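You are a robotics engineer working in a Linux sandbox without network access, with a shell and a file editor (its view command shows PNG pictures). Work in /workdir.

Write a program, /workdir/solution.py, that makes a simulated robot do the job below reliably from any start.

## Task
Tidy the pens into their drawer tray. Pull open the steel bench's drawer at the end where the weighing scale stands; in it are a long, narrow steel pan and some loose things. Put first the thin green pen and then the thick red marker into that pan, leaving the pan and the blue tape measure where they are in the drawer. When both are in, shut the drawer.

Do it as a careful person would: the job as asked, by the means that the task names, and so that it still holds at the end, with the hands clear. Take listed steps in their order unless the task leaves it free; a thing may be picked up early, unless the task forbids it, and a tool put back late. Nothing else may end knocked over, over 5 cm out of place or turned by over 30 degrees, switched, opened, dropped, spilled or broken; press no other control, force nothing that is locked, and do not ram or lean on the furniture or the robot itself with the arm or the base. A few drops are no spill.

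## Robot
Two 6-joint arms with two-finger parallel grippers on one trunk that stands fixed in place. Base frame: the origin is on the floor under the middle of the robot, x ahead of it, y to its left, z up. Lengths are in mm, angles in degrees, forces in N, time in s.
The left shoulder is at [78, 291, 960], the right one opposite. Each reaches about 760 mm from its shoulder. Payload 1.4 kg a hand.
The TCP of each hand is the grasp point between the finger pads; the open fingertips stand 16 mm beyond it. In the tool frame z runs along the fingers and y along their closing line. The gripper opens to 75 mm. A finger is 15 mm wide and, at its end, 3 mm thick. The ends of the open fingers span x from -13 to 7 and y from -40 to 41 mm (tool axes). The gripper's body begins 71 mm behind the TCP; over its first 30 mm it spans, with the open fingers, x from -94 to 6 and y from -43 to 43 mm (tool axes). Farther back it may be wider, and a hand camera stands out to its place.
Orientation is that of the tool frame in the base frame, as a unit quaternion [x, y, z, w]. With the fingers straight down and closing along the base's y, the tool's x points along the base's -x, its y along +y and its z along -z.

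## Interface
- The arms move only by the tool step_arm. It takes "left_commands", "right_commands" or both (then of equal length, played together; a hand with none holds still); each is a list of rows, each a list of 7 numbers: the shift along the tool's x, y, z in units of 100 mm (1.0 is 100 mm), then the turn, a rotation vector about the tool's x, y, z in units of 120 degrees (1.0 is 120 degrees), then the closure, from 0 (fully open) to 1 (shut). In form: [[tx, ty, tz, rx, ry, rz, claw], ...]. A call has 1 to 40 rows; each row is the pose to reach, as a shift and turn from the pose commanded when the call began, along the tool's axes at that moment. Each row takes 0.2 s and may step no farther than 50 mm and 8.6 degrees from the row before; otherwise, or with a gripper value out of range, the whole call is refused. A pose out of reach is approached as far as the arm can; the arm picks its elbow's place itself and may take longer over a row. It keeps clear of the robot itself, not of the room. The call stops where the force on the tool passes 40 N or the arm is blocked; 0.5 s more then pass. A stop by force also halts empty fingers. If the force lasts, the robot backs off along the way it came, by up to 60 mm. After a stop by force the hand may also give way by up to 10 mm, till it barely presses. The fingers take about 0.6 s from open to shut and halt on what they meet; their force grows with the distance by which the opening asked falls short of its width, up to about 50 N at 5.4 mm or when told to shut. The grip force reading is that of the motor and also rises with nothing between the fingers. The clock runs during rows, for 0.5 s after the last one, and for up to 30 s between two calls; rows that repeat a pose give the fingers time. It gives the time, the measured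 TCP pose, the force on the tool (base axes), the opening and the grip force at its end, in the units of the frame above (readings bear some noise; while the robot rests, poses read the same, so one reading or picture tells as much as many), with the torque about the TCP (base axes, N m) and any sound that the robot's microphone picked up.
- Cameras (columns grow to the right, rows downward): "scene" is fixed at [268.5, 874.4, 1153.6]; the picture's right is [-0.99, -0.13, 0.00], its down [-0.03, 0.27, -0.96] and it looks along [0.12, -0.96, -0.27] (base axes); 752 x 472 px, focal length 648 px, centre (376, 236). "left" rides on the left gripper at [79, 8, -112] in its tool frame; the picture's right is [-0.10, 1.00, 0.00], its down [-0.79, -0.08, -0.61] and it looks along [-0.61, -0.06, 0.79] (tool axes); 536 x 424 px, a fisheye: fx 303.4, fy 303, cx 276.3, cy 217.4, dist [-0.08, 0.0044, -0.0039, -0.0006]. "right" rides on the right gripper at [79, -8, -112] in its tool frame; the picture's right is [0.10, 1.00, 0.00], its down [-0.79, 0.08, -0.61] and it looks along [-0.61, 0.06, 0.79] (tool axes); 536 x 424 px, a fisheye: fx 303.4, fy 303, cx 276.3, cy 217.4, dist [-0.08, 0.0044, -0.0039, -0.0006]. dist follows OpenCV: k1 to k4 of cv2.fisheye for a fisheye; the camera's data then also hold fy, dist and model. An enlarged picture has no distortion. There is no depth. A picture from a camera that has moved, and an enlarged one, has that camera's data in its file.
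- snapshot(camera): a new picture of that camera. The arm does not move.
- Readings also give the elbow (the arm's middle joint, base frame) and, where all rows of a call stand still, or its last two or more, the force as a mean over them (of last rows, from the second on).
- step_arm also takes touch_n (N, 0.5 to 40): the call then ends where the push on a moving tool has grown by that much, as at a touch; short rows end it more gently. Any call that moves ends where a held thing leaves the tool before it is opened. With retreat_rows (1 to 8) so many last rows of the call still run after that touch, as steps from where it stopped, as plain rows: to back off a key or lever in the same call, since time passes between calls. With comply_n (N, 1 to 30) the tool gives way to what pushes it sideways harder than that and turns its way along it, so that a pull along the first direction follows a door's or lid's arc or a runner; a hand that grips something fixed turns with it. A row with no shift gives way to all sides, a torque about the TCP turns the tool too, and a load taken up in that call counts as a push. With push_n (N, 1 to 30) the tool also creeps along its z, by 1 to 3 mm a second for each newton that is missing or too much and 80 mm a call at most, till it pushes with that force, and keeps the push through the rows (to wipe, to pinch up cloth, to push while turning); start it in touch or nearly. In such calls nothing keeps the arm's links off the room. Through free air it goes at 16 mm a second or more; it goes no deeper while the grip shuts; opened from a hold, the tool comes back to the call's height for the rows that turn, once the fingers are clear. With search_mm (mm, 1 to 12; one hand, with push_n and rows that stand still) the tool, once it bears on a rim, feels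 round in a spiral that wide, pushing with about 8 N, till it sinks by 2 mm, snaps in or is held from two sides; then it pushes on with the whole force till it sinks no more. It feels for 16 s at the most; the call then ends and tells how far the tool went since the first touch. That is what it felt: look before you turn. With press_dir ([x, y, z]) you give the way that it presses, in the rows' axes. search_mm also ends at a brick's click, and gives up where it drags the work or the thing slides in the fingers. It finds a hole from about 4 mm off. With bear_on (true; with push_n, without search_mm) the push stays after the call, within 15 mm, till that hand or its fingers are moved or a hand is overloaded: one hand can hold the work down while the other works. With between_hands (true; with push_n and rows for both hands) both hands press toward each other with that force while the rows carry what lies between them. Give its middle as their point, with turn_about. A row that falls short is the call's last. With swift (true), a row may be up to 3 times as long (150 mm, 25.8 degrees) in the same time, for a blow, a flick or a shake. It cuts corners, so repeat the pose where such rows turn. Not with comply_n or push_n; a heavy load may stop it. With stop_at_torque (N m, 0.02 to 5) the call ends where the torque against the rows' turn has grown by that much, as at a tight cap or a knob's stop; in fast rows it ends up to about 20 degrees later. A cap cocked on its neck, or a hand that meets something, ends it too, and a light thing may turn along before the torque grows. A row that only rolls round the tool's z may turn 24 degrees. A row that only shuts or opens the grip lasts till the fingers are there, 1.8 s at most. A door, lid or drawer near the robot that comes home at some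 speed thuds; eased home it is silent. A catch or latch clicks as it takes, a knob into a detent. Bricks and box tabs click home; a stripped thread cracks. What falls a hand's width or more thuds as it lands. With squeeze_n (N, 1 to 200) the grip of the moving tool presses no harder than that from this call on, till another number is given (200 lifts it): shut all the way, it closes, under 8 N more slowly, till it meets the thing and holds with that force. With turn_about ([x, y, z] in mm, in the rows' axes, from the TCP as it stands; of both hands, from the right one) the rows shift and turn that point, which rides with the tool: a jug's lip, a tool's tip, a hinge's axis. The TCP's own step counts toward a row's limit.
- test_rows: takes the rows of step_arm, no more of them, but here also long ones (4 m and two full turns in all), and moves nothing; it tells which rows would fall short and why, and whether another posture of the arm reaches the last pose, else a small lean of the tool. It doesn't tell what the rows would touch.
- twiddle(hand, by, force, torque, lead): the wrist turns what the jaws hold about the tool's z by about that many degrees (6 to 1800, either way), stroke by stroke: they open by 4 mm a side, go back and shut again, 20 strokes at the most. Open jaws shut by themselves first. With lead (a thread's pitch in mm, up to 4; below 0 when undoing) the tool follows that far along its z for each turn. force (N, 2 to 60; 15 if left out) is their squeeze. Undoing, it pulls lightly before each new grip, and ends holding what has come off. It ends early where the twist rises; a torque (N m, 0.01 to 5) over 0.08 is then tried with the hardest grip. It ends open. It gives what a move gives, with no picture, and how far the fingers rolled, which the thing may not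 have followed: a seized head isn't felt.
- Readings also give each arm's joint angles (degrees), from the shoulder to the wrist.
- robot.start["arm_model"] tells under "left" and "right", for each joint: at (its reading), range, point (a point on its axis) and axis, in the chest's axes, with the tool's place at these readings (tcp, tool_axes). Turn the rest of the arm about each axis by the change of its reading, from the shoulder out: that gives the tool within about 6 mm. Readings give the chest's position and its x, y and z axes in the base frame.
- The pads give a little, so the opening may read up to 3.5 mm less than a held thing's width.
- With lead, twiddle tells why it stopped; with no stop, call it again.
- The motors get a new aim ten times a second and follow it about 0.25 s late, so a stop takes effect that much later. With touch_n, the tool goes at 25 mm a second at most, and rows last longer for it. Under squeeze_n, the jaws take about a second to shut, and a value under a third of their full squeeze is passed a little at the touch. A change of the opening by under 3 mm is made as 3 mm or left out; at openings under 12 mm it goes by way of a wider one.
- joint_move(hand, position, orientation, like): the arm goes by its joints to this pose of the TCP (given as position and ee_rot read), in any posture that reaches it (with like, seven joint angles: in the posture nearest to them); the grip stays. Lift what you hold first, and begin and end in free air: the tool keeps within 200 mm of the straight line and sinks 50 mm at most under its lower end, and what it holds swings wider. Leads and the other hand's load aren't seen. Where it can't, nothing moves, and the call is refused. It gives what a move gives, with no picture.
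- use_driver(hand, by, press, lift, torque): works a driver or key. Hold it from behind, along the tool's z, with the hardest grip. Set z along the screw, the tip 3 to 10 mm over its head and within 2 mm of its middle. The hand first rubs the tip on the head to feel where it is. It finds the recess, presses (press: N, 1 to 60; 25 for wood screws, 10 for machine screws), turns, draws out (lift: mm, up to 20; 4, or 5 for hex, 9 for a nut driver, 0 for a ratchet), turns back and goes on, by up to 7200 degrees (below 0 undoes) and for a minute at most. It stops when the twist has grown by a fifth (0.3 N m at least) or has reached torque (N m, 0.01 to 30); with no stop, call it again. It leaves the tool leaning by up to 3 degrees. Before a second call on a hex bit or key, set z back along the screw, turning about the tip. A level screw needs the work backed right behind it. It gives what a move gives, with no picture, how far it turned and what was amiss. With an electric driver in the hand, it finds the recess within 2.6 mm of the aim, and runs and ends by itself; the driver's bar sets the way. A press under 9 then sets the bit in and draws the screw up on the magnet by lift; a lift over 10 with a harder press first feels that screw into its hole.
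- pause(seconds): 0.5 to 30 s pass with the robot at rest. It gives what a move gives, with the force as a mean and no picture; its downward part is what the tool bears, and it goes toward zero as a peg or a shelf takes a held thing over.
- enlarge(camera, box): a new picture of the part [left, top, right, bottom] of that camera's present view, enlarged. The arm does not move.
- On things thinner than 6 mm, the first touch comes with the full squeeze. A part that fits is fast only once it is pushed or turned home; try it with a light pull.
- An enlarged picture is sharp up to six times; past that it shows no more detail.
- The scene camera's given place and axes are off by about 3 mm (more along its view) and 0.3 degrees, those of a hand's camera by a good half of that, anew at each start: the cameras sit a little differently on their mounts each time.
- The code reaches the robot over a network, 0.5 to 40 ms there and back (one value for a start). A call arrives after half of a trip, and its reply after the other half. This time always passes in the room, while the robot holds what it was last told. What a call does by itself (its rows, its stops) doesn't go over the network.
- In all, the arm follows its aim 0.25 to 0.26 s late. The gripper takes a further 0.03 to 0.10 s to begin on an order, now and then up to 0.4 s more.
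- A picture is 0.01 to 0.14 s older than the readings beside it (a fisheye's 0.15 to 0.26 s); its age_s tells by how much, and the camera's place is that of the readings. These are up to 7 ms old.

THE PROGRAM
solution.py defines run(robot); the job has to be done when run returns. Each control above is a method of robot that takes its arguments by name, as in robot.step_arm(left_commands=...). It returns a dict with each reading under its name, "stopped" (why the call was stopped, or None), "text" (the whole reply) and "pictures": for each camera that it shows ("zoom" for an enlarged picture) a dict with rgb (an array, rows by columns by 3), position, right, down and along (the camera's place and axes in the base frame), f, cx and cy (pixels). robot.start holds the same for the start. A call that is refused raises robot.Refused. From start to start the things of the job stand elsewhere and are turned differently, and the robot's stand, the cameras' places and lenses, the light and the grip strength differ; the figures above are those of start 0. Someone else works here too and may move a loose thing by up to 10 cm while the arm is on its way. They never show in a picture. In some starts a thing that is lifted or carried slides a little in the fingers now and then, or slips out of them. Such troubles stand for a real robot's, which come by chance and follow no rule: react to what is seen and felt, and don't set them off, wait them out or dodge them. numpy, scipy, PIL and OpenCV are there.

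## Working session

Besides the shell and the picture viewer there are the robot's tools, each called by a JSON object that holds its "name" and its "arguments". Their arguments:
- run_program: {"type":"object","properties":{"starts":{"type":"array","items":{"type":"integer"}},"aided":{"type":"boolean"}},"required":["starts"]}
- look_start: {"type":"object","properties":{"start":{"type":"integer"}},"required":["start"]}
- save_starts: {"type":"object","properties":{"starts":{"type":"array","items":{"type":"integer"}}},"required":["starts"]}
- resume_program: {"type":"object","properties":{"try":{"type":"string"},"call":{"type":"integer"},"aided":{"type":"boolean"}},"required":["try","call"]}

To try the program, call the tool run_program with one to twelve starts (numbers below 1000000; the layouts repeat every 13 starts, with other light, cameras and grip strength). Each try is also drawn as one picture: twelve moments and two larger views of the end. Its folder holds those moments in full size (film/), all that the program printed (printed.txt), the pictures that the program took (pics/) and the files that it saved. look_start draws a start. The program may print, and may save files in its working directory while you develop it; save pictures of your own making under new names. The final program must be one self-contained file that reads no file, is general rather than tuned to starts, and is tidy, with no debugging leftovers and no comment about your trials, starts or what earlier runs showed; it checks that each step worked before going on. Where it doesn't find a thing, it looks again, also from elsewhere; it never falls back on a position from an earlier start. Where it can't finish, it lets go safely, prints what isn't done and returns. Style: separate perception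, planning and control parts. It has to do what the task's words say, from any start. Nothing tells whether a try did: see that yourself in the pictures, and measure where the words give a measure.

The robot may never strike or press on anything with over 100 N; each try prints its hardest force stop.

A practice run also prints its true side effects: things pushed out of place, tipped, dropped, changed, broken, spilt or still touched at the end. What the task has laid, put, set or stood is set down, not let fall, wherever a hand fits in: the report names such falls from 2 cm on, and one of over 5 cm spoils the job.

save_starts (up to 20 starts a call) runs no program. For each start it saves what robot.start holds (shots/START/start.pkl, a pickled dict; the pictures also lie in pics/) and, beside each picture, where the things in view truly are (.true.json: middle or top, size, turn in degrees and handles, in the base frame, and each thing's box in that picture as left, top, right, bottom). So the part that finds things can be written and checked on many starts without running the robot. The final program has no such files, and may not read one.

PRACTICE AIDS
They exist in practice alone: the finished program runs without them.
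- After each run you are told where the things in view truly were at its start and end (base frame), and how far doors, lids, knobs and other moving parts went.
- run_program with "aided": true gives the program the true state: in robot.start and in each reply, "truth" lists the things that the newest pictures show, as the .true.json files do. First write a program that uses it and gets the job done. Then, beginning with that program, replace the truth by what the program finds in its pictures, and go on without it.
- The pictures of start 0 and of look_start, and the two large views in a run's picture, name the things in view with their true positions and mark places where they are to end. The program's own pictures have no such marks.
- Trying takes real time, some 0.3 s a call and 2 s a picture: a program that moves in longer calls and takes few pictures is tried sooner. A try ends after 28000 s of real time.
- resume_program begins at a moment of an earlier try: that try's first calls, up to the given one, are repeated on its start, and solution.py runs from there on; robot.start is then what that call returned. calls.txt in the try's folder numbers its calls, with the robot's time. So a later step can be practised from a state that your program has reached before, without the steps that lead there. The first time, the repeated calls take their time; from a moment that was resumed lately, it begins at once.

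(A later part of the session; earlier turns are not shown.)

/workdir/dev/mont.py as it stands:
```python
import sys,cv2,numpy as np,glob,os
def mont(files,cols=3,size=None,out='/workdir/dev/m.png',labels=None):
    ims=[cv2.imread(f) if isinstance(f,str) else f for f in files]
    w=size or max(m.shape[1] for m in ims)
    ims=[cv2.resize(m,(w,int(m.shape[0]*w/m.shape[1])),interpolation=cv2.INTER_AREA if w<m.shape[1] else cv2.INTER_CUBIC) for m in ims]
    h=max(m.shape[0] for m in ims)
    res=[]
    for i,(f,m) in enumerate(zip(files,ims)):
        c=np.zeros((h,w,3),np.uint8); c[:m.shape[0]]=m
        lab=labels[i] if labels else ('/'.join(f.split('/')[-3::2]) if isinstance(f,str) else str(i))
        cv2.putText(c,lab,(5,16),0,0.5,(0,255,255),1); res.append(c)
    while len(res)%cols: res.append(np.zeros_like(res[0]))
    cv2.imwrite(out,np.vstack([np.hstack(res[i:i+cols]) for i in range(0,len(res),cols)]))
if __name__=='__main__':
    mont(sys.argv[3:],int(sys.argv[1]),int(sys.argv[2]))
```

```bash
cd /workdir && cat dev/kin.py dev/common.py dev/t13.py dev/base1.py dev/e2.py
```

```text
def unit(v):
    v = np.asarray(v, float)
    return v / np.linalg.norm(v, axis=-1, keepdims=True)


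def turn(axis, degrees):
    """Rotation matrices about one axis, for one angle or an array of angles."""
    return Rot.from_rotvec(np.multiply.outer(np.radians(degrees), unit(axis))).as_matrix()


def frame(z, y):
    """Tool axes (as columns) with the fingers along z, closing as nearly along y as possible."""
    z = unit(z)
    y = unit(y - z * (np.asarray(y) @ z))
    return np.column_stack([np.cross(y, z), y, z])


def wrap(degrees):
    return (degrees + 180.0) % 360.0 - 180.0


class Kinematics:
    """Closed-form kinematics of one arm: a yaw joint, three pitch joints, wrist yaw and roll."""

    JOINTS = [0, 1, 3, 4, 5, 6]

    def __init__(self, start, side):
        model = start["arm_model"][side]
        chest = np.array(start["chest position"])
        self.at = np.array(model["at"])[self.JOINTS]
        self.limits = np.array(model["range"])[self.JOINTS]
        self.points = np.array(model["point"])[self.JOINTS] + chest
        self.axes = unit(np.array(model["axis"])[self.JOINTS])
        self.tcp = np.array(model["tcp"]) + chest
        self.tool = Rot.from_matrix(np.array(model["tool_axes"]).T).as_matrix()
        wrist = self.points[5] + self.axes[5] * ((self.points[4] - self.points[5]) @ self.axes[5])
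        self.wrist_in_tool = (wrist - self.tcp) @ self.tool
        self.outward = np.cross(self.axes[1], UP)
        chain = np.array([self.points[1], self.points[2], self.points[3], wrist]) - self.points[0]
        planar = np.column_stack([chain @ self.outward, chain[:, 2]])
        links = np.diff(planar, axis=0)
        self.shoulder = planar[0]
        self.lengths = np.linalg.norm(links, axis=1)
        self.pitches = np.degrees(np.arctan2(links[:, 0], links[:, 1]))

    def forward(self, joints):
        """TCP, tool axes and the joints' places for one set of joint angles."""
        rot, shift, places = np.eye(3), np.zeros(3), []
        for point, axis, change in zip(self.points, self.axes, joints - self.at):
            places.append(rot @ point + shift)
            step = turn(axis, change)
            shift = shift + rot @ (point - step @ point)
            rot = rot @ step
        return rot @ self.tcp + shift, rot @ self.tool, np.array(places)

    def inverse(self, tcp, axes):
        """Joint angles for an array of poses, and the degrees left to the nearest limit."""
        tcp, axes = np.reshape(tcp, (-1, 3)), np.reshape(axes, (-1, 3, 3))
        wrist = tcp + axes @ self.wrist_in_tool - self.points[0]
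        radius = np.hypot(wrist[:, 0], wrist[:, 1])
        outward = wrist * [1, 1, 0] / radius[:, None]
        yaw = np.degrees(np.arctan2(np.cross(self.outward, outward)[:, 2], outward @ self.outward))
        hand = np.arctan2(np.sum(axes[:, :, 2] * outward, axis=1), axes[:, 2, 2]) % (2 * np.pi)
        upper, fore, last = self.lengths
        ahead = radius - last * np.sin(hand) - self.shoulder[0]
        above = wrist[:, 2] - last * np.cos(hand) - self.shoulder[1]
        span = np.hypot(ahead, above)
        bend = np.arccos(np.clip((span ** 2 - upper ** 2 - fore ** 2) / (2 * upper * fore), -1, 1))
        first = np.arctan2(ahead, above) - np.arctan2(fore * np.sin(bend), upper + fore * np.cos(bend))
        pitch = np.degrees(np.column_stack([first, first + bend, hand])) - self.pitches
        carried = turn(UP, yaw) @ turn(self.axes[1], pitch[:, 2])
        rest = np.swapaxes(carried, 1, 2) @ axes @ self.tool.T
        side, roll = self.axes[4], self.axes[5]
        across = np.cross(side, roll)
        swing = np.degrees(np.arctan2((rest @ roll) @ across, (rest @ roll) @ roll))
        rolled = np.swapaxes(turn(side, swing), 1, 2) @ rest @ side
        spin = np.degrees(np.arctan2(-rolled @ across, rolled @ side))
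        joints = self.at + np.column_stack(
            [yaw * self.axes[0][2], np.diff(pitch, axis=1, prepend=0.0), swing, spin])
        middle = self.limits.mean(axis=1)
        joints = middle + wrap(joints - middle)
        spare = np.minimum(joints - self.limits[:, 0], self.limits[:, 1] - joints).min(axis=1)
        return joints, np.minimum(spare, (upper + fore - span) * 2)
import sys,glob,pickle,time,os
os.environ['OMP_NUM_THREADS']='1'; os.environ['OPENBLAS_NUM_THREADS']='1'
sys.path.insert(0,'/workdir/dev')
from mont import mont
for f in sorted(glob.glob('/workdir/src/*.py')): exec(compile(open(f).read(),f,'exec'))
cv2.setNumThreads(1)
np.set_printoptions(precision=1, suppress=True, linewidth=220)
def shots(run,pat=''):
    L=pickle.load(open(f'/workdir/runs/{run}/log.pkl','rb')); last=None; T={}
    for n,o in L:
        for t in o.get('truth') or []:
            T[t['name']]=dict(t)
            if t['name']=='tool drawer': now=t['now']
        for t in o.get('truth') or []: T[t['name']]['at_now']=now
    d=T['tool drawer']; H=np.array([d['handles'][0][0]+d['now'],d['handles'][0][1],0])
    for n,o in L:
        if 'left_position' in o: last=o
        if n.startswith('snapshot') and pat in n:
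            h=list(o['pictures'])[0]
            if h=='scene': continue
            rp=Pose(np.array(last[h+'_position']),Rot.from_quat(last[h+'_ee_rot']).as_matrix())
            op=[t for t in o['truth'] if t['name']=='tool drawer'][0]['now']
            v=View(o['pictures'][h],rp,last[h+'_finger_gap'],rp.shifted(-H+op*AHEAD))
            v.name=run+':'+n[9:]; v.side=h; v.read=rp; v.H=H; v.q=np.array(last[h+'_joint angles'])[[0,1,3,4,5,6]]; v.start=L[0][1]
            v.opening=op
            v.truth={k:(np.array(t['centre'])-H+t['at_now']*AHEAD,t['yaw']) for k,t in T.items() if 'yaw' in t}
            yield v
def draw(im,v,P,col,scale,tool=None):
    uv=(v.project(P,tool)+.5)*scale-.5
    cv2.polylines(im,[(uv*16).astype(np.int32)],False,col,1,cv2.LINE_AA,4)
def overlay(v,tool,opening,scale=1,gamma=.7,pan=None,pens={}):
    im=cv2.resize((255*(v.rgb[:,:,::-1]/255.)**gamma).astype(np.uint8),None,fx=scale,fy=scale,interpolation=cv2.INTER_CUBIC)
    m=furniture_match(v,tool,opening,8,pan); hits,seen=m.hits(np.zeros(7))
    for e,h,s in zip(m.ends,hits,seen):
        if s: draw(im,v,np.linspace(e[0],e[1],5)[1:-1],(0,255,0) if h>.3 else (0,0,255),scale,tool)
    if pan is not None:
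        for l in pan_lines(): draw(im,v,pan.place(np.linspace(l.start,l.end,9)),(255,160,0),scale,tool)
    for k,p in pens.items():
        L,r=k.half_length,k.radius+3
        draw(im,v,p.place([[-L,-r,0],[0,-r,0],[L,-r,0],[L+8,0,0],[L,r,0],[0,r,0],[-L,r,0],[-L,-r,0]]),(255,0,255),scale,tool)
    return im
def yaw_of(p): return np.degrees(np.arctan2(p.axes[1,0],p.axes[0,0]))
RUNS=[os.path.basename(r) for r in sorted(glob.glob('/workdir/runs/00[57]*')) if not r.endswith(('start6','start13'))]
exec(open('/workdir/dev/common.py').read())
from multiprocessing import Pool
def job(run):
    out=[]; loc=Locator(); last={}; C=Contents(); ims=[]; lab=[]
    for v in shots(run):
        t0=time.time(); line='%-24s'%v.name
        if v.side in last: loc.hand_moved(v.side,last[v.side].change_to(v.read))
        last[v.side]=v.read
        if v.name.endswith('view0'):
            p=find_handle(v,v.read,loc,'right'); line+=' handle %s'%(None if p is None else p-v.H[:2]); loc.state[:2]=v.H[:2] if p is None else p
        if abs(v.opening-loc.opening)>30: loc.drawer_moved(v.opening-loc.opening,6)
        r=register(v,loc.tool(v.side,v.read),loc.opening,loc.spread(v.side,v.read),C.pan)
        if 'look' in v.name and C.pan is None:
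            v.tool=r.tool; C.pan=find_pan(v,r.opening,None)
            r=register(v,loc.tool(v.side,v.read),loc.opening,loc.spread(v.side,v.read),C.pan)
        loc.observe(v.side,v.read,r); nominal=v.tool; v.tool=loc.tool(v.side,v.read)
        line+=' sc %.0f %.2f %.2f op %.1f yaw %.1f'%(r.score,r.share,r.handle_share,loc.opening-v.opening,loc.state[2])
        pens={}
        if 'look' in v.name:
            pan=find_pan(v,loc.opening,C.pan); c,yaw=v.truth['small steel pan']
            if pan is not None: C.pan=pan; line+=' pan %s'%np.r_[(pan.at-c)[:2],(yaw_of(pan)-yaw+90)%180-90]
            else: line+=' pan None'
            col=Colours(v,loc.opening,C.pan)
            for k,n in ((PEN,'pen'),(MARKER,'marker pen')):
                p,s=find_pen(k,col,None); c,yaw=v.truth[n]
                line+=' %s %.2f %s'%(n[:3],s,None if p is None else np.r_[(p.at-c)[:2],wrap(yaw_of(p)-yaw)].round())
                if s>.2: pens[k]=p
            t=find_tape(col); line+=' tape %s'%(None if t is None else (t-v.truth['tape measure'][0])[:2].round())
        else: line+=' err %s'%v.read.shifted(-v.H+v.opening*AHEAD).change_to(v.tool)
        out.append(line+' t%.1f'%(time.time()-t0)); ims.append(overlay(v,v.tool,loc.opening,pan=C.pan,pens=pens)); lab.append(v.name)
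    mont(ims,4,labels=lab,out=f'/tmp/{run}.png')
    return out
with Pool(2) as p:
    for o in p.imap(job,sys.argv[1:] or RUNS): print('\n'.join(o),flush=True)
import numpy as np, cv2, pickle
from scipy.spatial.transform import Rotation as Rot
np.set_printoptions(precision=1, suppress=True, linewidth=200)
UP=np.array([0,0,1.])
LOG=[]
def unit(v):
    v = np.asarray(v, float)
    return v / np.linalg.norm(v, axis=-1, keepdims=True)


def turn(axis, degrees):
    """Rotation matrices about one axis, for one angle or an array of angles."""
    return Rot.from_rotvec(np.multiply.outer(np.radians(degrees), unit(axis))).as_matrix()


def frame(z, y):
    """Tool axes (as columns) with the fingers along z, closing as nearly along y as possible."""
    z = unit(z)
    y = unit(y - z * (np.asarray(y) @ z))
    return np.column_stack([np.cross(y, z), y, z])


def wrap(degrees):
    return (degrees + 180.0) % 360.0 - 180.0


class Kinematics:
    """Closed-form kinematics of one arm: a yaw joint, three pitch joints, wrist yaw and roll."""

    JOINTS = [0, 1, 3, 4, 5, 6]

    def __init__(self, start, side):
        model = start["arm_model"][side]
        chest = np.array(start["chest position"])
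        self.at = np.array(model["at"])[self.JOINTS]
        self.limits = np.array(model["range"])[self.JOINTS]
        self.points = np.array(model["point"])[self.JOINTS] + chest
        self.axes = unit(np.array(model["axis"])[self.JOINTS])
        self.tcp = np.array(model["tcp"]) + chest
        self.tool = Rot.from_matrix(np.array(model["tool_axes"]).T).as_matrix()
        wrist = self.points[5] + self.axes[5] * ((self.points[4] - self.points[5]) @ self.axes[5])
        self.wrist_in_tool = (wrist - self.tcp) @ self.tool
        self.outward = np.cross(self.axes[1], UP)
        chain = np.array([self.points[1], self.points[2], self.points[3], wrist]) - self.points[0]
        planar = np.column_stack([chain @ self.outward, chain[:, 2]])
        links = np.diff(planar, axis=0)
        self.shoulder = planar[0]
        self.lengths = np.linalg.norm(links, axis=1)
        self.pitches = np.degrees(np.arctan2(links[:, 0], links[:, 1]))

    def forward(self, joints):
        """TCP, tool axes and the joints' places for one set of joint angles."""
        rot, shift, places = np.eye(3), np.zeros(3), []
        for point, axis, change in zip(self.points, self.axes, joints - self.at):
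            places.append(rot @ point + shift)
            step = turn(axis, change)
            shift = shift + rot @ (point - step @ point)
            rot = rot @ step
        return rot @ self.tcp + shift, rot @ self.tool, np.array(places)

    def inverse(self, tcp, axes):
        """Joint angles for an array of poses, and the degrees left to the nearest limit."""
        tcp, axes = np.reshape(tcp, (-1, 3)), np.reshape(axes, (-1, 3, 3))
        wrist = tcp + axes @ self.wrist_in_tool - self.points[0]
        radius = np.hypot(wrist[:, 0], wrist[:, 1])
        outward = wrist * [1, 1, 0] / radius[:, None]
        yaw = np.degrees(np.arctan2(np.cross(self.outward, outward)[:, 2], outward @ self.outward))
        hand = np.arctan2(np.sum(axes[:, :, 2] * outward, axis=1), axes[:, 2, 2]) % (2 * np.pi)
        upper, fore, last = self.lengths
        ahead = radius - last * np.sin(hand) - self.shoulder[0]
        above = wrist[:, 2] - last * np.cos(hand) - self.shoulder[1]
        span = np.hypot(ahead, above)
        bend = np.arccos(np.clip((span ** 2 - upper ** 2 - fore ** 2) / (2 * upper * fore), -1, 1))
        first = np.arctan2(ahead, above) - np.arctan2(fore * np.sin(bend), upper + fore * np.cos(bend))
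        pitch = np.degrees(np.column_stack([first, first + bend, hand])) - self.pitches
        carried = turn(UP, yaw) @ turn(self.axes[1], pitch[:, 2])
        rest = np.swapaxes(carried, 1, 2) @ axes @ self.tool.T
        side, roll = self.axes[4], self.axes[5]
        across = np.cross(side, roll)
        swing = np.degrees(np.arctan2((rest @ roll) @ across, (rest @ roll) @ roll))
        rolled = np.swapaxes(turn(side, swing), 1, 2) @ rest @ side
        spin = np.degrees(np.arctan2(-rolled @ across, rolled @ side))
        joints = self.at + np.column_stack(
            [yaw * self.axes[0][2], np.diff(pitch, axis=1, prepend=0.0), swing, spin])
        middle = self.limits.mean(axis=1)
        joints = middle + wrap(joints - middle)
        spare = np.minimum(joints - self.limits[:, 0], self.limits[:, 1] - joints).min(axis=1)
        return joints, np.minimum(spare, (upper + fore - span) * 2)
class Rig:
    def __init__(s,robot):
        s.r=robot; s.last=robot.start; s.claw={'left':0.,'right':0.}; LOG.append(('start',robot.start))
        s.kin={h:Kinematics(robot.start,h) for h in s.claw} if 'arm_model' in robot.start else None
    def call(s,name,tag='',**kw):
        out=getattr(s.r,name)(**kw); LOG.append((name+':'+tag,out))
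        if 'left_position' in out: s.last=out
        return out
    def pose(s,h): return np.array(s.last[h+'_position']), Rot.from_quat(s.last[h+'_ee_rot']).as_matrix()
    def report(s,h,tag,p,R,o):
        p1,R1=s.pose(h)
        print(tag,h,'t',o['t'],'aim',np.array(p),'err',p1-p,'rot',np.degrees(Rot.from_matrix(R1@R.T).as_rotvec()),'F',o[h+'_wrist_force'],'gap',o[h+'_finger_gap'],o[h+'_grasp_force'],'stop',o['stopped'])
    def move(s,h,p,R=None,claw=None,step=30,turn=7,hold=0,tag='',**kw):
        p0,R0=s.pose(h); R=R0 if R is None else R
        if claw is not None: s.claw[h]=claw
        d=R0.T@(np.array(p)-p0); rv=np.degrees(Rot.from_matrix(R0.T@R).as_rotvec())
        n=int(max(1,np.ceil(np.linalg.norm(d)/step),np.ceil(np.linalg.norm(rv)/turn))); n=min(n,40-hold)
        rows=[[*map(float,d*min(i,n)/n/100),*map(float,rv*min(i,n)/n/120),float(s.claw[h])] for i in range(1,n+1+hold)]
        o=s.call('step_arm',tag,**{h+'_commands':rows},**kw)
        s.report(h,tag,p,R,o); return o
    def swing(s,h,p,R,claw=None,tag=''):
        if claw is not None: s.claw[h]=claw
        k=s.kin[h]; p0,R0=s.pose(h); q0=k.inverse(p0,R0)[0][0]; q1,m=k.inverse(p,R); q1=q1[0]
        if m[0]<0: print('UNREACHABLE',tag,m,q1)
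        for n in range(2,41):
            P=[k.forward(q0+(q1-q0)*i/n)[:2] for i in range(n+1)]
            if max(max(np.linalg.norm(a[0]-b[0])/35,Rot.from_matrix(a[1].T@b[1]).magnitude()/np.radians(7.5)) for a,b in zip(P,P[1:]))<1: break
        rows=[[*map(float,R0.T@(a-p0)/100),*map(float,np.degrees(Rot.from_matrix(R0.T@b).as_rotvec())/120),float(s.claw[h])] for a,b in P[1:]]
        o=s.call('step_arm',tag,**{h+'_commands':rows}); s.report(h,tag,p,R,o); return o
    def grip(s,h,claw,n=1,**kw):
        s.claw[h]=claw
        o=s.call('step_arm','grip',**{h+'_commands':[[0,0,0,0,0,0,float(claw)]]*n},**kw)
        print('grip',h,'t',o['t'],s.pose(h)[0],'gap',o[h+'_finger_gap'],o[h+'_grasp_force'],'F',o[h+'_wrist_force'],o['stopped']); return o
    def snap(s,c,tag): return s.call('snapshot',tag,camera=c)
def dump(): pickle.dump(LOG,open('log.pkl','wb'))
def run(robot):
    try: go(robot)
    finally: dump()
def pull(g,dist):
    p0=g.pose('right')[0]
    o=g.move('right',p0+[-dist,0,0],step=10,tag='pull')
    p1=g.pose('right')[0]
    lag=(p1-(p0+[-dist,0,0])) if not any('out of reach' in k for k in o) else np.array([18,0,0])
    g.move('right',p1+lag,step=8,tag='unload')
    return g.pose('right')[0]
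def go(robot):
    g=Rig(robot); g.report=lambda *a:None
    H=np.array([t for t in robot.start['truth'] if t['name']=='tool drawer'][0]['handles'][0])
    DOWN=frame([0,0,-1],[0,1,0])
    def HR(t): t=np.radians(t); return frame([np.cos(t),0,-np.sin(t)],[-np.sin(t),0,-np.cos(t)])
    R=HR(40)
    G=H+[0,-40,0]
    g.swing('left',[280,330,1000],DOWN,tag='aside')
    g.swing('right',[430,-100,900],R,tag='view0'); g.snap('right','view0')
    g.move('right',G-R[:,2]*150,R,tag='view1'); g.snap('right','view1')
    g.move('right',G-R[:,2]*60,R,claw=0.3,tag='pre'); g.snap('right','view2')
    g.move('right',G,R,step=10,tag='at'); g.snap('right','view3')
    g.grip('right',1)
    p=pull(g,240)
    g.grip('right',0.5)
    R=HR(70)
    g.move('right',p,R,tag='repitch'); g.snap('right','view4')
    g.grip('right',1)
    pull(g,g.pose('right')[0][0]-(H[0]-378))
    g.grip('right',0.5)
    g.snap('right','view5')
    g.move('right',g.pose('right')[0]-R[:,2]*30,tag='off')
    g.move('right',g.pose('right')[0]+[0,0,100],tag='off')
    g.swing('right',[250,-330,1000],DOWN,claw=0,tag='away')
    o=g.snap('scene','open')
    F=[t for t in o['truth'] if t['name']=='tool drawer'][0]['handles'][0][0]+58
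    for h,sg in (('left',1),('right',-1)):
      for i,(yaw,tilt,cam) in enumerate(((-80,0,[F+110,H[1]+sg*230,1110]),(-35,0,[F+40,H[1]+sg*200,1100]),(0,0,[F+10,H[1]+sg*130,1080]),(70,-10,[F+80,H[1]+sg*20,1080]))):
        Rv=turn(UP,yaw*sg)@turn([0,1,0],-tilt)@DOWN
        p=np.array(cam)-Rv@[79,8*sg,-112]
        while g.kin[h].inverse(p,Rv)[1][0]<3 and p[2]>900: p[2]-=5
        g.swing(h,p,Rv,claw=i%2,tag='look'); g.snap(h,f'look{h}{i}')
      g.swing(h,[250,330*sg,1000],DOWN,tag='away')
```

```bash
cd /workdir && cat /tmp/o.txt | cut -c1-220 | sed -n 1,200p; cat dev/mont.py
```

```text
005_start1:view0         handle [12.3  3.7] sc 21 0.58 0.49 op -0.2 yaw 0.4 err [-12.2  -4.2  -2.9  -0.9  -1.8  -3.4] t1.9
005_start1:view1         sc 24 0.65 0.46 op 0.1 yaw 0.2 err [-14.2  -2.6  -5.2  -1.1  -2.5  -2.1] t0.2
005_start1:view2         sc 46 0.75 0.78 op 0.1 yaw 0.1 err [-3.3  0.5 -2.5 -1.2  0.5 -2.8] t0.2
005_start1:view3         sc 39 0.79 0.84 op -0.1 yaw -0.6 err [ 0.4  8.  -4.7 -1.2  0.9 -2.2] t0.3
005_start1:view4         sc 34 0.59 0.62 op 3.6 yaw -0.9 err [ 4.2  0.3 -2.6 -2.2 -1.4 -1.5] t0.3
005_start1:view5         sc 28 0.55 0.45 op 10.1 yaw -1.0 err [10.7 -2.5 -2.3 -1.6 -2.7 -1. ] t0.4
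005_start1:lookleft0     sc 42 0.80 0.47 op 5.9 yaw -1.0 pan None pen 0.00 None mar 0.59 [ 1.  1. -0.] tape [-11.   2.] t2.3
005_start1:lookleft1     sc 58 0.76 0.43 op 3.5 yaw -1.0 pan None pen 0.91 [ 1.  2. -0.] mar 0.69 [-0.  2. -1.] tape [-20.   6.] t2.3
005_start1:lookleft2     sc 47 0.62 0.51 op -0.6 yaw -1.0 pan None pen 0.21 [-4.  1. -2.] mar 0.92 [-2.  2. -0.] tape None t2.6
005_start1:lookleft3     sc 45 0.82 0.15 op 1.0 yaw -1.0 pan None pen 0.61 [-0.  1. -4.] mar 0.58 [ 2.  3. -3.] tape [-14.   2.] t2.4
005_start1:lookright0    sc 46 0.77 0.30 op -0.7 yaw -0.9 pan [-0.6 -1.5 -0.6] pen 0.42 [  0.  -1. -10.] mar 0.41 [   8.  -86. -176.] tape [-14.  -2.] t1.7
005_start1:lookright1    sc 58 0.71 0.44 op -0.6 yaw -0.9 pan [-1.4 -1.  -0.4] pen 0.00 None mar 0.42 [  10.  -85. -172.] tape [-9.  6.] t1.2
005_start1:lookright2    sc 53 0.70 0.37 op -0.6 yaw -0.9 pan [-0.3  0.4  0. ] pen 0.59 [ 0. -0. -8.] mar 0.57 [ 1.  7. -1.] tape [-6.  3.] t0.7
005_start1:lookright3    sc 42 0.83 0.33 op 2.6 yaw -0.9 pan [ 4.3 -7.4  0.3] pen 0.00 None mar 0.00 None tape [-11.   3.] t0.6
005_start2:view0         handle [-23.2  13.6] sc 21 0.55 0.80 op -0.0 yaw -0.0 err [ 22.5 -20.7   0.5  -2.3   1.3  -0.1] t1.9
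005_start2:view1         sc 11 0.48 0.58 op -0.0 yaw -0.2 err [ -6.1 -13.4  10.5  -2.4   1.    0.1] t0.2
005_start2:view2         sc 20 0.45 0.48 op -0.1 yaw -0.1 err [ -2.9 -17.7  12.9  -2.    1.4   0.2] t0.2
005_start2:view3         sc 13 0.37 0.42 op 0.0 yaw 0.1 err [ -5.9 -21.6  14.6  -2.1  -0.    0.3] t0.3
005_start2:view4         sc 15 0.35 0.50 op 0.3 yaw 0.4 err [ -2.5 -17.6  10.8  -2.4   0.7  -1.1] t0.4
005_start2:view5         sc 14 0.52 0.17 op -12.3 yaw -0.2 err [-16.4 -22.2   4.9  -4.5   3.7  -1.3] t0.4
005_start2:lookleft0     sc 33 0.72 0.36 op -7.1 yaw -0.2 pan None pen 0.63 [ -2. -16.  -1.] mar 0.85 [ -0. -15.   1.] tape [-18.  -4.] t2.4
005_start2:lookleft1     sc 59 0.80 0.40 op -1.0 yaw -0.1 pan None pen 0.91 [-1. -1. -1.] mar 0.90 [-1. -3.  1.] tape [-14.  15.] t2.9
005_start2:lookleft2     sc 65 0.79 0.00 op -2.7 yaw -0.0 pan None pen 0.98 [-1. -2. -1.] mar 0.94 [ 0. -3.  0.] tape None t3.0
005_start2:lookleft3     sc 42 0.82 0.15 op 2.3 yaw -0.1 pan None pen 0.97 [-1. -2. -1.] mar 0.95 [ 1. -1.  0.] tape [-8. -2.] t2.5
005_start2:lookright0    sc 37 0.74 0.16 op 4.6 yaw -0.3 pan None pen 0.86 [-2. -5. -0.] mar 0.49 [-0.  1.  0.] tape [-5. -2.] t2.3
005_start2:lookright1    sc 59 0.79 0.53 op 5.5 yaw -0.1 pan None pen 0.30 [-6. -2. -1.] mar 0.63 [-1.  5. -0.] tape None t3.4
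005_start2:lookright2    sc 74 0.79 0.44 op 0.4 yaw -0.2 pan None pen 0.93 [-3. -1. -0.] mar 0.74 [-0.  5. -1.] tape [-2.  4.] t2.8
005_start2:lookright3    sc 37 0.73 0.07 op 3.4 yaw -0.1 pan None pen 0.19 [ 2. -9. -3.] mar 0.60 [ 1. -8. -0.] tape [ -6. -10.] t2.4
007_start10:view0        handle None sc 19 0.61 0.39 op -0.0 yaw -0.1 err [-13.1  -7.8  -8.8  -2.9  -1.   -0. ] t2.9
007_start10:view1        sc 26 0.73 0.46 op 0.1 yaw -0.1 err [-15.3  -1.5  -7.1  -3.3  -0.9   0.2] t0.2
007_start10:view2        sc 43 0.73 0.75 op 0.0 yaw -0.1 err [-1.  -2.9 -5.1 -2.9  2.2  0.2] t0.4
007_start10:view3        sc 32 0.71 0.69 op 0.0 yaw -0.3 err [ 1.3 -2.3 -9.  -2.8  1.9  0.7] t0.2
007_start10:view4        sc 42 0.71 0.78 op 4.3 yaw -0.0 err [ 6.1 -0.1 -4.3 -1.7  0.6  2.4] t0.4
007_start10:view5        sc 39 0.70 0.71 op 3.4 yaw -0.2 err [ 6.1 -2.1 -3.1 -1.7  1.4  2.5] t0.4
007_start10:lookleft0    sc 34 0.66 0.36 op 5.2 yaw -0.5 pan None pen 0.89 [ 8. -6. -1.] mar 0.56 [-47. -80. 177.] tape None t2.1
007_start10:lookleft1    sc 79 0.77 0.46 op 6.5 yaw -0.5 pan None pen 0.00 None mar 0.91 [ 0.  1. -0.] tape None t3.3
007_start10:lookleft2    sc 61 0.74 0.43 op 5.2 yaw -0.5 pan None pen 0.96 [ 5. -2.  0.] mar 0.96 [ 2.  2. -0.] tape None t2.6
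007_start10:lookleft3    sc 64 0.73 0.83 op 2.5 yaw -0.5 pan [-1.1 -1.3  0.3] pen 0.00 None mar 0.93 [-3.  3.  0.] tape [-25.   6.] t1.9
007_start10:lookright0   sc 47 0.83 0.00 op 2.4 yaw -0.3 pan [ 1.3 -0.7  0.4] pen 0.60 [-1. -6.  1.] mar 0.31 [-67. -58. -35.] tape [-13.  -1.] t0.7
007_start10:lookright1   sc 60 0.73 0.28 op 3.4 yaw -0.2 pan [ 0.1 -0.4  0.3] pen 0.17 [-1.  1. 11.] mar 0.46 [-48. -73. 173.] tape [-15.   0.] t0.6
007_start10:lookright2   sc 66 0.84 0.31 op -1.7 yaw -0.3 pan [0.  0.5 0.3] pen 0.61 [-2. -1.  1.] mar 0.57 [3. 8. 0.] tape [-28.  -0.] t0.7
007_start10:lookright3   sc 54 0.88 0.69 op 0.9 yaw -0.3 pan [ 0.2 -0.3  0.2] pen 0.97 [ 1. -2.  0.] mar 0.00 None tape [-15.   2.] t0.7
007_start11:view0        handle None sc 19 0.68 0.38 op 0.1 yaw 0.1 err [-27.   -6.8  -4.3   0.6  -3.5  -0.9] t2.9
007_start11:view1        sc 21 0.66 0.45 op 0.2 yaw 0.0 err [-21.4  -7.1   4.6   0.9  -3.2  -0.4] t0.1
007_start11:view2        sc 39 0.73 0.65 op 0.2 yaw -0.2 err [-8.2 -4.7  6.7  0.7 -0.4 -0.1] t0.2
007_start11:view3        sc 38 0.74 0.68 op 0.7 yaw -0.2 err [-7.5 -4.8  5.3  1.  -0.9  0.3] t0.3
007_start11:view4        sc 32 0.59 0.56 op 4.7 yaw 0.4 err [-1.   0.2  4.4  0.9 -0.5  0.3] t0.4
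007_start11:view5        sc 29 0.61 0.50 op 3.8 yaw 0.3 err [-1.  -0.7  3.6  1.5  0.   0.5] t0.4
007_start11:lookleft0    sc 40 0.74 0.31 op 1.9 yaw 0.5 pan None pen 0.63 [ 1. -1. -0.] mar 0.67 [-1. -4.  1.] tape None t2.2
007_start11:lookleft1    sc 63 0.77 0.23 op 1.8 yaw 0.4 pan None pen 0.55 [ 0.  0. -0.] mar 0.84 [-1. -3.  0.] tape None t2.1
007_start11:lookleft2    sc 60 0.81 0.36 op 2.2 yaw 0.4 pan None pen 0.58 [-0.  1. -0.] mar 0.66 [-2. -1.  1.] tape [-167.  333.] t3.2
007_start11:lookleft3    sc 75 0.86 0.00 op -0.2 yaw 0.5 pan [-0.1 -3.3  0.7] pen 0.00 None mar 0.89 [-2. -1. -1.] tape [-23.   5.] t1.9
007_start11:lookright0   sc 57 0.84 0.98 op 2.6 yaw 0.5 pan [-1.6 -1.9  0.8] pen 0.40 [ 2. -4.  2.] mar 0.48 [ -4. -36. 180.] tape [-12.   1.] t0.7
007_start11:lookright1   sc 66 0.75 0.33 op 3.9 yaw 0.4 pan [ 0.2 -1.6  0.9] pen 0.87 [ 2. -2. -0.] mar 0.63 [-2.  4. -0.] tape [-18. -11.] t0.6
007_start11:lookright2   sc 68 0.85 0.00 op 2.4 yaw 0.4 pan [-0.4  1.1  0.4] pen 0.88 [ 1.  1. -0.] mar 0.74 [-2.  5.  0.] tape [-33.  -1.] t0.7
007_start11:lookright3   sc 55 0.84 0.15 op 3.0 yaw 0.4 pan [ 5.4 -6.2  2.2] pen 0.00 None mar 0.00 None tape [-15.  -1.] t0.6
007_start12:view0        handle [19.2  3.2] sc 23 0.69 0.41 op 0.1 yaw -0.2 err [-18.9  -6.3  -5.5  -2.4  -2.5   1.8] t3.1
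007_start12:view1        sc 22 0.65 0.49 op 0.1 yaw -0.4 err [-13.1  -1.2   2.6  -2.6  -1.7   2.7] t0.2
007_start12:view2        sc 37 0.71 0.71 op 0.1 yaw -0.5 err [-4.   0.4  2.7 -2.7  0.1  2.9] t0.2
007_start12:view3        sc 33 0.70 0.46 op 0.5 yaw -0.2 err [-2.  -2.6 -1.5 -2.6 -1.1  2.7] t0.3
007_start12:view4        sc 41 0.71 0.74 op 3.5 yaw 0.4 err [ 2.7  4.4 -1.7  0.1 -1.   4. ] t0.4
007_start12:view5        sc 32 0.65 0.70 op 0.8 yaw 0.4 err [ 0.6  3.4 -3.1 -0.2  0.3  3.5] t0.3
007_start12:lookleft0    sc 68 0.91 0.98 op 0.7 yaw 0.3 pan None pen 0.77 [-2.  3. -1.] mar 0.91 [-2.  1. -1.] tape None t2.3
007_start12:lookleft1    sc 69 0.84 0.43 op 5.5 yaw 0.4 pan [ 0.5 -2.4  0.7] pen 0.95 [-1.  2.  0.] mar 0.91 [-1. -1. -1.] tape None t2.8
007_start12:lookleft2    sc 67 0.88 0.00 op 1.7 yaw 0.3 pan [ 0.3 -1.6  0.6] pen 0.90 [-2.  1.  0.] mar 0.85 [-1.  1. -0.] tape None t0.8
007_start12:lookleft3    sc 53 0.80 0.00 op 2.9 yaw 0.3 pan [ 2.1 -2.7  0.1] pen 0.44 [ 2. -4. -3.] mar 0.96 [ 0.  0. -0.] tape [-15.  -0.] t0.6
007_start12:lookright0   sc 62 0.87 0.54 op 4.7 yaw 0.1 pan [2.5 0.3 0.3] pen 0.83 [ 2.  2. -2.] mar 0.78 [ 2.  4. -2.] tape [-13.  -1.] t0.8
007_start12:lookright1   sc 69 0.78 0.34 op 3.9 yaw 0.1 pan [ 0.4 -0.1  0.4] pen 0.77 [-1.  2. -1.] mar 0.74 [-0.  3. -1.] tape [-16.  -0.] t0.6
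007_start12:lookright2   sc 72 0.80 0.45 op 0.8 yaw 0.1 pan [-0.4  1.   0.2] pen 0.77 [-1.  3. -0.] mar 0.75 [-1.  4. -1.] tape [-18.   1.] t0.6
007_start12:lookright3   sc 55 0.87 0.29 op -0.9 yaw 0.1 pan [ 2.6 -5.8 -0.1] pen 0.94 [-1.  2. -0.] mar 0.00 None tape [-17.   2.] t0.6
007_start17:view0        handle [12.8 13.9] sc 24 0.70 0.46 op 0.2 yaw 0.2 err [-16.  -11.3  -3.6  -0.4  -2.6  -1.6] t2.9
007_start17:view1        sc 26 0.69 0.48 op 0.4 yaw 0.1 err [-14.6  -6.2   0.6  -0.7  -2.1  -1.1] t0.2
007_start17:view2        sc 38 0.75 0.78 op 0.6 yaw -0.1 err [-4.1 -0.4  3.4 -1.   0.3 -1.1] t0.2
007_start17:view3        sc 44 0.80 0.83 op 0.8 yaw -0.2 err [-3.   0.1  0.2 -0.8  0.  -1.2] t0.3
007_start17:view4        sc 37 0.67 0.61 op 4.3 yaw 0.2 err [ 3.7  2.5 -0.2 -0.9 -0.7  0.3] t0.3
007_start17:view5        sc 42 0.73 0.64 op 4.2 yaw 0.1 err [ 5.1  1.  -0.2 -0.8 -0.9  0.2] t0.3
007_start17:lookleft0    sc 40 0.68 0.39 op 2.5 yaw 0.1 pan None pen 0.43 [ 2.  0. -0.] mar 0.57 [ -8.  87. 177.] tape None t2.2
007_start17:lookleft1    sc 41 0.67 0.36 op -0.4 yaw 0.1 pan None pen 0.32 [ 37.  11. 178.] mar 0.83 [ 0. -2. -0.] tape None t2.9
007_start17:lookleft2    sc 40 0.65 0.41 op -0.5 yaw 0.1 pan None pen 0.80 [ 2.  1. -1.] mar 0.84 [-2. -3.  0.] tape None t1.9
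007_start17:lookleft3    sc 50 0.83 0.62 op 3.5 yaw 0.1 pan None pen 0.00 None mar 0.92 [-1.  1.  0.] tape [-19.   4.] t2.5
007_start17:lookright0   sc 50 0.90 0.00 op 3.3 yaw 0.3 pan [ 1.2 -0.3 -0.2] pen 0.00 None mar 0.00 None tape [-12.   1.] t1.7
007_start17:lookright1   sc 59 0.74 0.24 op 5.0 yaw 0.2 pan [ 0.1 -0.6  0.4] pen 0.42 [ 0. -3.  2.] mar 0.53 [-4.  7. -1.] tape [-15.  -2.] t0.7
007_start17:lookright2   sc 54 0.85 0.00 op 3.8 yaw 0.2 pan None pen 0.89 [2. 1. 0.] mar 0.60 [-2.  8. -1.] tape [-30.  -0.] t1.7
007_start17:lookright3   sc 50 0.85 0.63 op 3.7 yaw 0.2 pan None pen 0.00 None mar 0.00 None tape [-14.   5.] t1.2
007_start20:view0        handle [22.   2.8] sc 28 0.66 0.40 op 0.1 yaw -0.1 err [-15.2  -0.7  -4.5   1.4  -2.3   0.6] t3.1
007_start20:view1        sc 24 0.68 0.48 op 0.4 yaw -0.1 err [-18.   -0.2   6.2   0.4  -2.7   1.6] t0.2
007_start20:view2        sc 36 0.73 0.77 op 0.6 yaw -0.3 err [-7.   4.8  9.8  0.2 -0.4  1.5] t0.2
007_start20:view3        sc 39 0.76 0.58 op 1.2 yaw -0.4 err [-5.9  5.1  6.4  0.4 -1.9  2.1] t0.3
007_start20:view4        sc 38 0.66 0.69 op 6.5 yaw -0.2 err [ 2.   5.9  2.2  2.3 -3.2  2. ] t0.4
007_start20:view5        sc 39 0.68 0.71 op 3.0 yaw -0.0 err [-1.4  6.2 -0.4  2.6 -0.2  1.8] t0.3
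007_start20:lookleft0    sc 33 0.72 0.39 op 2.2 yaw 0.3 pan None pen 0.90 [2. 1. 0.] mar 0.00 None tape None t2.3
007_start20:lookleft1    sc 60 0.74 0.30 op 4.3 yaw 0.3 pan None pen 0.28 [5. 0. 1.] mar 0.74 [ 1. -4.  0.] tape None t2.1
007_start20:lookleft2    sc 60 0.76 0.38 op 4.4 yaw 0.3 pan None pen 0.94 [ 4.  0. -0.] mar 0.84 [ 1. -3.  0.] tape [-136.  359.] t2.6
007_start20:lookleft3    sc 43 0.74 0.51 op 5.0 yaw 0.5 pan None pen 0.30 [ 2. -1.  1.] mar 0.89 [-0.  4.  1.] tape [-10.  13.] t3.8
007_start20:lookright0   sc 52 0.79 0.63 op 5.8 yaw 0.4 pan [ 0.2  0.5 -0. ] pen 0.33 [ 3.  1. -4.] mar 0.40 [ 5. -4.  1.] tape [-5.  4.] t3.1
007_start20:lookright1   sc 54 0.72 0.37 op 6.1 yaw 0.3 pan [ 0.1 -0.5  0.2] pen 0.35 [-2. -2. -5.] mar 0.35 [-15.  -9.  19.] tape [-3.  4.] t0.8
007_start20:lookright2   sc 57 0.78 0.33 op -0.1 yaw 0.2 pan [0.3 0.4 0.3] pen 0.48 [-0.  1. -5.] mar 0.37 [-2.  6.  1.] tape [1. 3.] t0.7
007_start20:lookright3   sc 51 0.87 0.34 op -0.4 yaw 0.1 pan [0.3 1.2 0.4] pen 0.47 [ 1.  2. -1.] mar 0.00 None tape [-8.  2.] t0.6
007_start26:view0        handle [27.4 -3.2] sc 24 0.76 0.44 op 0.1 yaw 0.1 err [-29.   -0.4   2.2   4.2  -5.8  -1.4] t3.3
007_start26:view1        sc 30 0.76 0.51 op 0.2 yaw 0.2 err [-23.    4.6   7.    3.4  -5.3  -1. ] t0.3
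007_start26:view2        sc 44 0.77 0.75 op 0.3 yaw 0.1 err [-12.3   9.2  12.2   3.4  -3.3  -1. ] t0.4
007_start26:view3        sc 44 0.79 0.86 op 0.7 yaw 0.2 err [-10.1   6.8  11.1   4.   -3.5  -0.2] t0.6
007_start26:view4        sc 32 0.61 0.54 op 7.6 yaw 0.4 err [-8.   9.7  1.1  3.4 -4.1 -1.4] t0.6
007_start26:view5        sc 33 0.61 0.51 op 3.0 yaw 0.8 err [-11.4  13.6  -3.3   3.9  -2.2  -1.5] t0.4
007_start26:lookleft0    sc 64 0.91 0.84 op 0.3 yaw 1.0 pan None pen 0.84 [-2.  2. -0.] mar 0.96 [ 2.  2. -1.] tape None t2.4
007_start26:lookleft1    sc 69 0.84 0.34 op 4.9 yaw 1.1 pan [-0.1 -0.7 -0.4] pen 0.87 [-1.  1. -0.] mar 0.94 [ 1.  0. -1.] tape None t2.6
007_start26:lookleft2    sc 64 0.87 0.32 op 2.4 yaw 1.1 pan [ 1.2 -1.9 -0.2] pen 0.94 [-1.  1.  0.] mar 0.94 [ 1.  0. -1.] tape None t0.7
007_start26:lookleft3    sc 47 0.83 0.11 op 1.8 yaw 1.1 pan None pen 0.97 [-1.  1.  0.] mar 0.93 [ 0.  2. -0.] tape [-14.   2.] t1.4
007_start26:lookright0   sc 47 0.77 0.24 op 6.1 yaw 0.8 pan [ 2.4 -0.8 -0.2] pen 0.74 [ 3.  4. -1.] mar 0.31 [ -6.  44. 170.] tape [-11.  -1.] t0.7
007_start26:lookright1   sc 63 0.76 0.42 op 9.2 yaw 0.7 pan [ 0.5 -0.3  0.4] pen 0.83 [ 1.  5. -0.] mar 0.46 [-2.  6.  0.] tape [-13.   1.] t0.8
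007_start26:lookright2   sc 34 0.70 0.00 op 6.0 yaw 0.6 pan [-0.6 -0.1  0.1] pen 0.92 [-2.  4.  1.] mar 0.73 [-2.  6. -1.] tape [-17.   1.] t0.6
007_start26:lookright3   sc 56 0.84 0.18 op 5.3 yaw 0.6 pan [ 1.   3.3 -0.1] pen 0.70 [ 1.  4. -1.] mar 0.41 [2. 5. 0.] tape [-12.   4.] t0.7
007_start3:view0         handle [13.6  3.5] sc 24 0.68 0.46 op 0.3 yaw 0.2 err [-15.2  -1.8  -4.5   0.4  -2.2  -1.8] t3.0
007_start3:view1         sc 24 0.65 0.55 op 0.5 yaw -0.0 err [-13.8   0.7   1.7   0.3  -1.9  -0.2] t0.1
007_start3:view2         sc 45 0.75 0.69 op 0.7 yaw -0.1 err [-5.   0.6  3.5  0.2 -0.4 -0.2] t0.2
007_start3:view3         sc 37 0.71 0.83 op 0.7 yaw -0.4 err [-1.9  5.4  0.8 -0.6 -0.3 -0.7] t0.4
007_start3:view4         sc 29 0.58 0.52 op 2.3 yaw -0.6 err [ 0.1  1.1 -3.8  1.2 -1.6  0.4] t0.5
007_start3:view5         sc 32 0.62 0.53 op 3.3 yaw -0.5 err [-0.2  0.6 -5.6  1.5 -0.2  0.5] t0.4
007_start3:lookleft0     sc 71 0.95 0.98 op 3.9 yaw -0.4 pan None pen 0.84 [ 1.  1. -0.] mar 0.91 [ 0.  1. -0.] tape None t2.7
007_start3:lookleft1     sc 67 0.80 0.33 op 4.3 yaw -0.5 pan None pen 0.35 [ 1. -2.  0.] mar 0.90 [ 1. -1.  0.] tape None t3.7
007_start3:lookleft2     sc 67 0.90 0.00 op -1.3 yaw -0.4 pan [ 0.6 -1.3  0.5] pen 0.94 [-0. -3.  0.] mar 0.93 [-1. -2. -0.] tape None t1.8
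007_start3:lookleft3     sc 52 0.81 0.00 op 0.1 yaw -0.3 pan None pen 0.98 [-1. -1.  0.] mar 0.57 [ -91.   16. -178.] tape [-17.   4.] t1.3
007_start3:lookright0    sc 56 0.79 0.04 op 1.9 yaw -0.3 pan None pen 0.91 [-1. -4.  0.] mar 0.26 [  2.   8. -12.] tape [-8.  5.] t1.4
007_start3:lookright1    sc 69 0.78 0.40 op 4.6 yaw -0.3 pan None pen 0.86 [-2. -3.  0.] mar 0.85 [-3. -3. -0.] tape [-9.  6.] t1.4
007_start3:lookright2    sc 65 0.85 0.30 op 3.0 yaw -0.4 pan [0.6 0.4 0.2] pen 0.96 [-0. -2.  0.] mar 0.89 [-1. -1. -0.] tape [-11.   6.] t0.7
007_start3:lookright3    sc 58 0.86 0.17 op 2.6 yaw -0.4 pan [ 1.5  0.3 -0.2] pen 0.98 [ 0. -0.  0.] mar 0.00 None tape [-15.   3.] t0.6
007_start5:view0         handle [5.1 8.7] sc 22 0.70 0.42 op 0.1 yaw -0.1 err [ -6.1  -1.  -15.9  -6.9   0.1   1. ] t3.2
007_start5:view1         sc 28 0.70 0.49 op 0.3 yaw 0.2 err [ -5.7  -3.7 -14.9  -6.9   1.6   0.7] t0.2
007_start5:view2         sc 31 0.71 0.64 op 0.4 yaw 0.1 err [  8.7  -6.  -17.   -6.3   4.5   1.1] t0.3
007_start5:view3         sc 30 0.67 0.51 op 0.4 yaw 0.1 err [  7.4  -5.1 -16.6  -6.    4.5   0.8] t0.2
007_start5:view4         sc 45 0.78 0.73 op 2.1 yaw -0.3 err [ 9.3 -7.8 -7.3 -5.7  3.   3. ] t0.4
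007_start5:view5         sc 40 0.79 0.83 op 5.9 yaw -1.0 err [ 14.1 -14.2  -5.9  -6.1   2.8   4. ] t0.4
007_start5:lookleft0     sc 37 0.72 0.25 op 4.3 yaw -1.2 pan None pen 0.91 [-0.  2.  0.] mar 0.55 [-1. -3. -1.] tape None t2.1
007_start5:lookleft1     sc 53 0.76 0.36 op 0.3 yaw -1.2 pan None pen 0.29 [0. 2. 1.] mar 0.71 [-1. -3. -1.] tape None t2.1
007_start5:lookleft2     sc 57 0.77 0.37 op -0.2 yaw -1.2 pan None pen 0.90 [1. 2. 0.] mar 0.87 [-1. -3. -1.] tape [-91. 334.] t2.2
007_start5:lookleft3     sc 44 0.81 0.00 op 1.1 yaw -1.2 pan None pen 0.84 [ 1. -3. -2.] mar 0.91 [-2. -1. -0.] tape [-16.  -1.] t3.4
007_start5:lookright0    sc 54 0.90 0.63 op -1.7 yaw -0.9 pan [-0.3 -1.3 -0.2] pen 0.37 [-0. -5. -4.] mar 0.43 [-4.  1. -4.] tape [-13.  -2.] t1.8
007_start5:lookright1    sc 62 0.77 0.31 op -1.8 yaw -0.9 pan [-1.2 -1.1  0.5] pen 0.20 [-2. -3. -4.] mar 0.51 [-28.  90. 179.] tape [-20. -12.] t0.8
007_start5:lookright2    sc 57 0.81 0.41 op -2.7 yaw -0.9 pan [-0.9 -0.4  0.2] pen 0.55 [-0. -0. -3.] mar 0.73 [-3.  3. -0.] tape [-17.  -1.] t0.8
007_start5:lookright3    sc 40 0.85 0.30 op -1.2 yaw -0.9 pan [-0.9 -1.4 -0. ] pen 0.82 [-0. -0. -1.] mar 0.00 None tape [-15.   0.] t0.5
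007_start8:view0         handle [14.3  6.9] sc 22 0.66 0.41 op 0.2 yaw -0.1 err [-16.   -9.4  -7.8  -3.7  -1.6   0.9] t3.1
007_start8:view1         sc 24 0.68 0.39 op 0.5 yaw -0.2 err [-14.3  -4.7  -5.2  -3.8  -1.9   1.3] t0.1
007_start8:view2         sc 38 0.71 0.68 op 0.7 yaw -0.3 err [ 0.8 -4.7 -3.1 -3.1  1.4  1.7] t0.3
007_start8:view3         sc 32 0.67 0.39 op 0.8 yaw -0.3 err [ 1.8 -4.1 -5.1 -2.9  0.2  1.7] t0.3
007_start8:view4         sc 39 0.70 0.73 op 2.6 yaw 0.2 err [ 5.2  0.4 -2.9 -1.1  0.9  2.7] t0.4
007_start8:view5         sc 38 0.67 0.66 op 4.2 yaw -0.1 err [ 6.1 -3.1 -3.5 -1.7  1.1  2.9] t0.3
007_start8:lookleft0     sc 52 0.95 0.00 op 4.2 yaw 0.0 pan None pen 0.98 [-1.  1.  0.] mar 0.91 [ 0.  0. -1.] tape None t2.4
007_start8:lookleft1     sc 66 0.79 0.36 op 5.6 yaw 0.0 pan None pen 0.97 [-1.  1.  0.] mar 0.76 [-0. -1. -2.] tape None t3.4
007_start8:lookleft2     sc 63 0.87 0.00 op 2.8 yaw 0.0 pan [ 0.3 -3.3 -0.3] pen 0.89 [-2. -0.  1.] mar 0.94 [-1. -1. -1.] tape None t2.9
007_start8:lookleft3     sc 56 0.81 0.11 op 2.7 yaw 0.1 pan None pen 0.00 None mar 0.91 [-2.  1. -0.] tape [-14.   0.] t1.3
007_start8:lookright0    sc 50 0.86 0.63 op 0.9 yaw 0.0 pan [ 0.4 -1.2 -0.1] pen 0.83 [ 1. -1. -1.] mar 0.29 [-52. -83.  92.] tape [-13.  -2.] t0.6
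007_start8:lookright1    sc 67 0.77 0.33 op 1.3 yaw -0.0 pan [-0.2 -0.7  0.4] pen 0.81 [-2.  1.  1.] mar 0.65 [-3.  3. -0.] tape [-16.  -1.] t0.6
007_start8:lookright2    sc 69 0.83 0.47 op -1.6 yaw -0.1 pan [-0.2  0.6  0.4] pen 0.85 [-2.  3.  1.] mar 0.69 [-3.  5. -1.] tape [-18.   1.] t0.7
007_start8:lookright3    sc 54 0.87 0.17 op -0.4 yaw -0.1 pan [-0.2  0.6  0.2] pen 0.54 [-1. -0. -1.] mar 0.00 None tape [-14.   2.] t0.6
007_start9:view0         handle [7.7 4.9] sc 26 0.66 0.54 op 0.1 yaw -0.3 err [-3.4 -1.9 -3.9 -2.9  2.1  2.6] t3.7
007_start9:view1         sc 30 0.69 0.60 op 0.3 yaw -0.4 err [-6.4 -2.5 -2.1 -3.4  2.4  3.4] t0.1
007_start9:view2         sc 41 0.76 0.70 op 0.3 yaw -0.3 err [-0.7 -3.8 -2.5 -3.4  2.4  3.5] t0.3
007_start9:view3         sc 34 0.73 0.55 op 0.5 yaw -0.4 err [-0.6 -3.6 -4.7 -2.9  1.6  3.9] t0.3
007_start9:view4         sc 44 0.75 0.69 op 0.6 yaw 0.0 err [ 2.4 -0.  -3.1 -0.8  0.7  4.6] t0.7
007_start9:view5         sc 42 0.73 0.70 op 0.8 yaw -0.3 err [ 2.5 -4.  -4.2 -1.4  2.4  4.6] t0.3
007_start9:lookleft0     sc 62 0.91 0.00 op 3.4 yaw -0.2 pan None pen 0.79 [-1.  1. -0.] mar 0.84 [-0.  1. -0.] tape None t2.8
007_start9:lookleft1     sc 70 0.79 0.23 op 2.6 yaw -0.2 pan None pen 0.74 [-2.  1. -0.] mar 0.88 [-1. -0. -0.] tape None t3.1
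007_start9:lookleft2     sc 44 0.87 0.00 op 2.1 yaw -0.2 pan [ 1.  -1.5  0.3] pen 0.92 [-2.  0.  0.] mar 0.92 [-1. -1. -1.] tape None t1.7
007_start9:lookleft3     sc 46 0.83 0.39 op 5.2 yaw -0.2 pan None pen 0.69 [ 0. -3. -0.] mar 0.84 [-1. -0.  0.] tape [-6. -2.] t1.4
007_start9:lookright0    sc 57 0.85 0.85 op 3.0 yaw -0.1 pan None pen 0.83 [-1. -5. -0.] mar 0.29 [-41. -74.  78.] tape [-8.  2.] t1.3
007_start9:lookright1    sc 71 0.79 0.41 op 3.3 yaw -0.1 pan [-0.6  5.3  0.2] pen 0.85 [-3. -0.  0.] mar 0.71 [-5.  3.  1.] tape [-5.  6.] t1.4
007_start9:lookright2    sc 73 0.83 0.38 op -0.1 yaw -0.1 pan [ 0.7  0.  -0.1] pen 0.87 [-3.  1.  1.] mar 0.82 [-4.  3. -0.] tape [-3.  5.] t0.8
007_start9:lookright3    sc 56 0.89 0.28 op -1.3 yaw -0.1 pan None pen 0.96 [-3.  0.  0.] mar 0.24 [-1. -1. -1.] tape [-11.   2.] t1.4
import sys,cv2,numpy as np,glob,os
def mont(files,cols=3,size=None,out='/workdir/dev/m.png',labels=None):
    ims=[cv2.imread(f) if isinstance(f,str) else f for f in files]
    w=size or max(m.shape[1] for m in ims)
    ims=[cv2.resize(m,(w,int(m.shape[0]*w/m.shape[1])),interpolation=cv2.INTER_AREA if w<m.shape[1] else cv2.INTER_CUBIC) for m in ims]
    h=max(m.shape[0] for m in ims)
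    res=[]
    for i,(f,m) in enumerate(zip(files,ims)):
        c=np.zeros((h,w,3),np.uint8); c[:m.shape[0]]=m
        lab=labels[i] if labels else ('/'.join(f.split('/')[-3::2]) if isinstance(f,str) else str(i))
        cv2.putText(c,lab,(5,16),0,0.5,(0,255,255),1); res.append(c)
    while len(res)%cols: res.append(np.zeros_like(res[0]))
    cv2.imwrite(out,np.vstack([np.hstack(res[i:i+cols]) for i in range(0,len(res),cols)]))
if __name__=='__main__':
    mont(sys.argv[3:],int(sys.argv[1]),int(sys.argv[2]))
```

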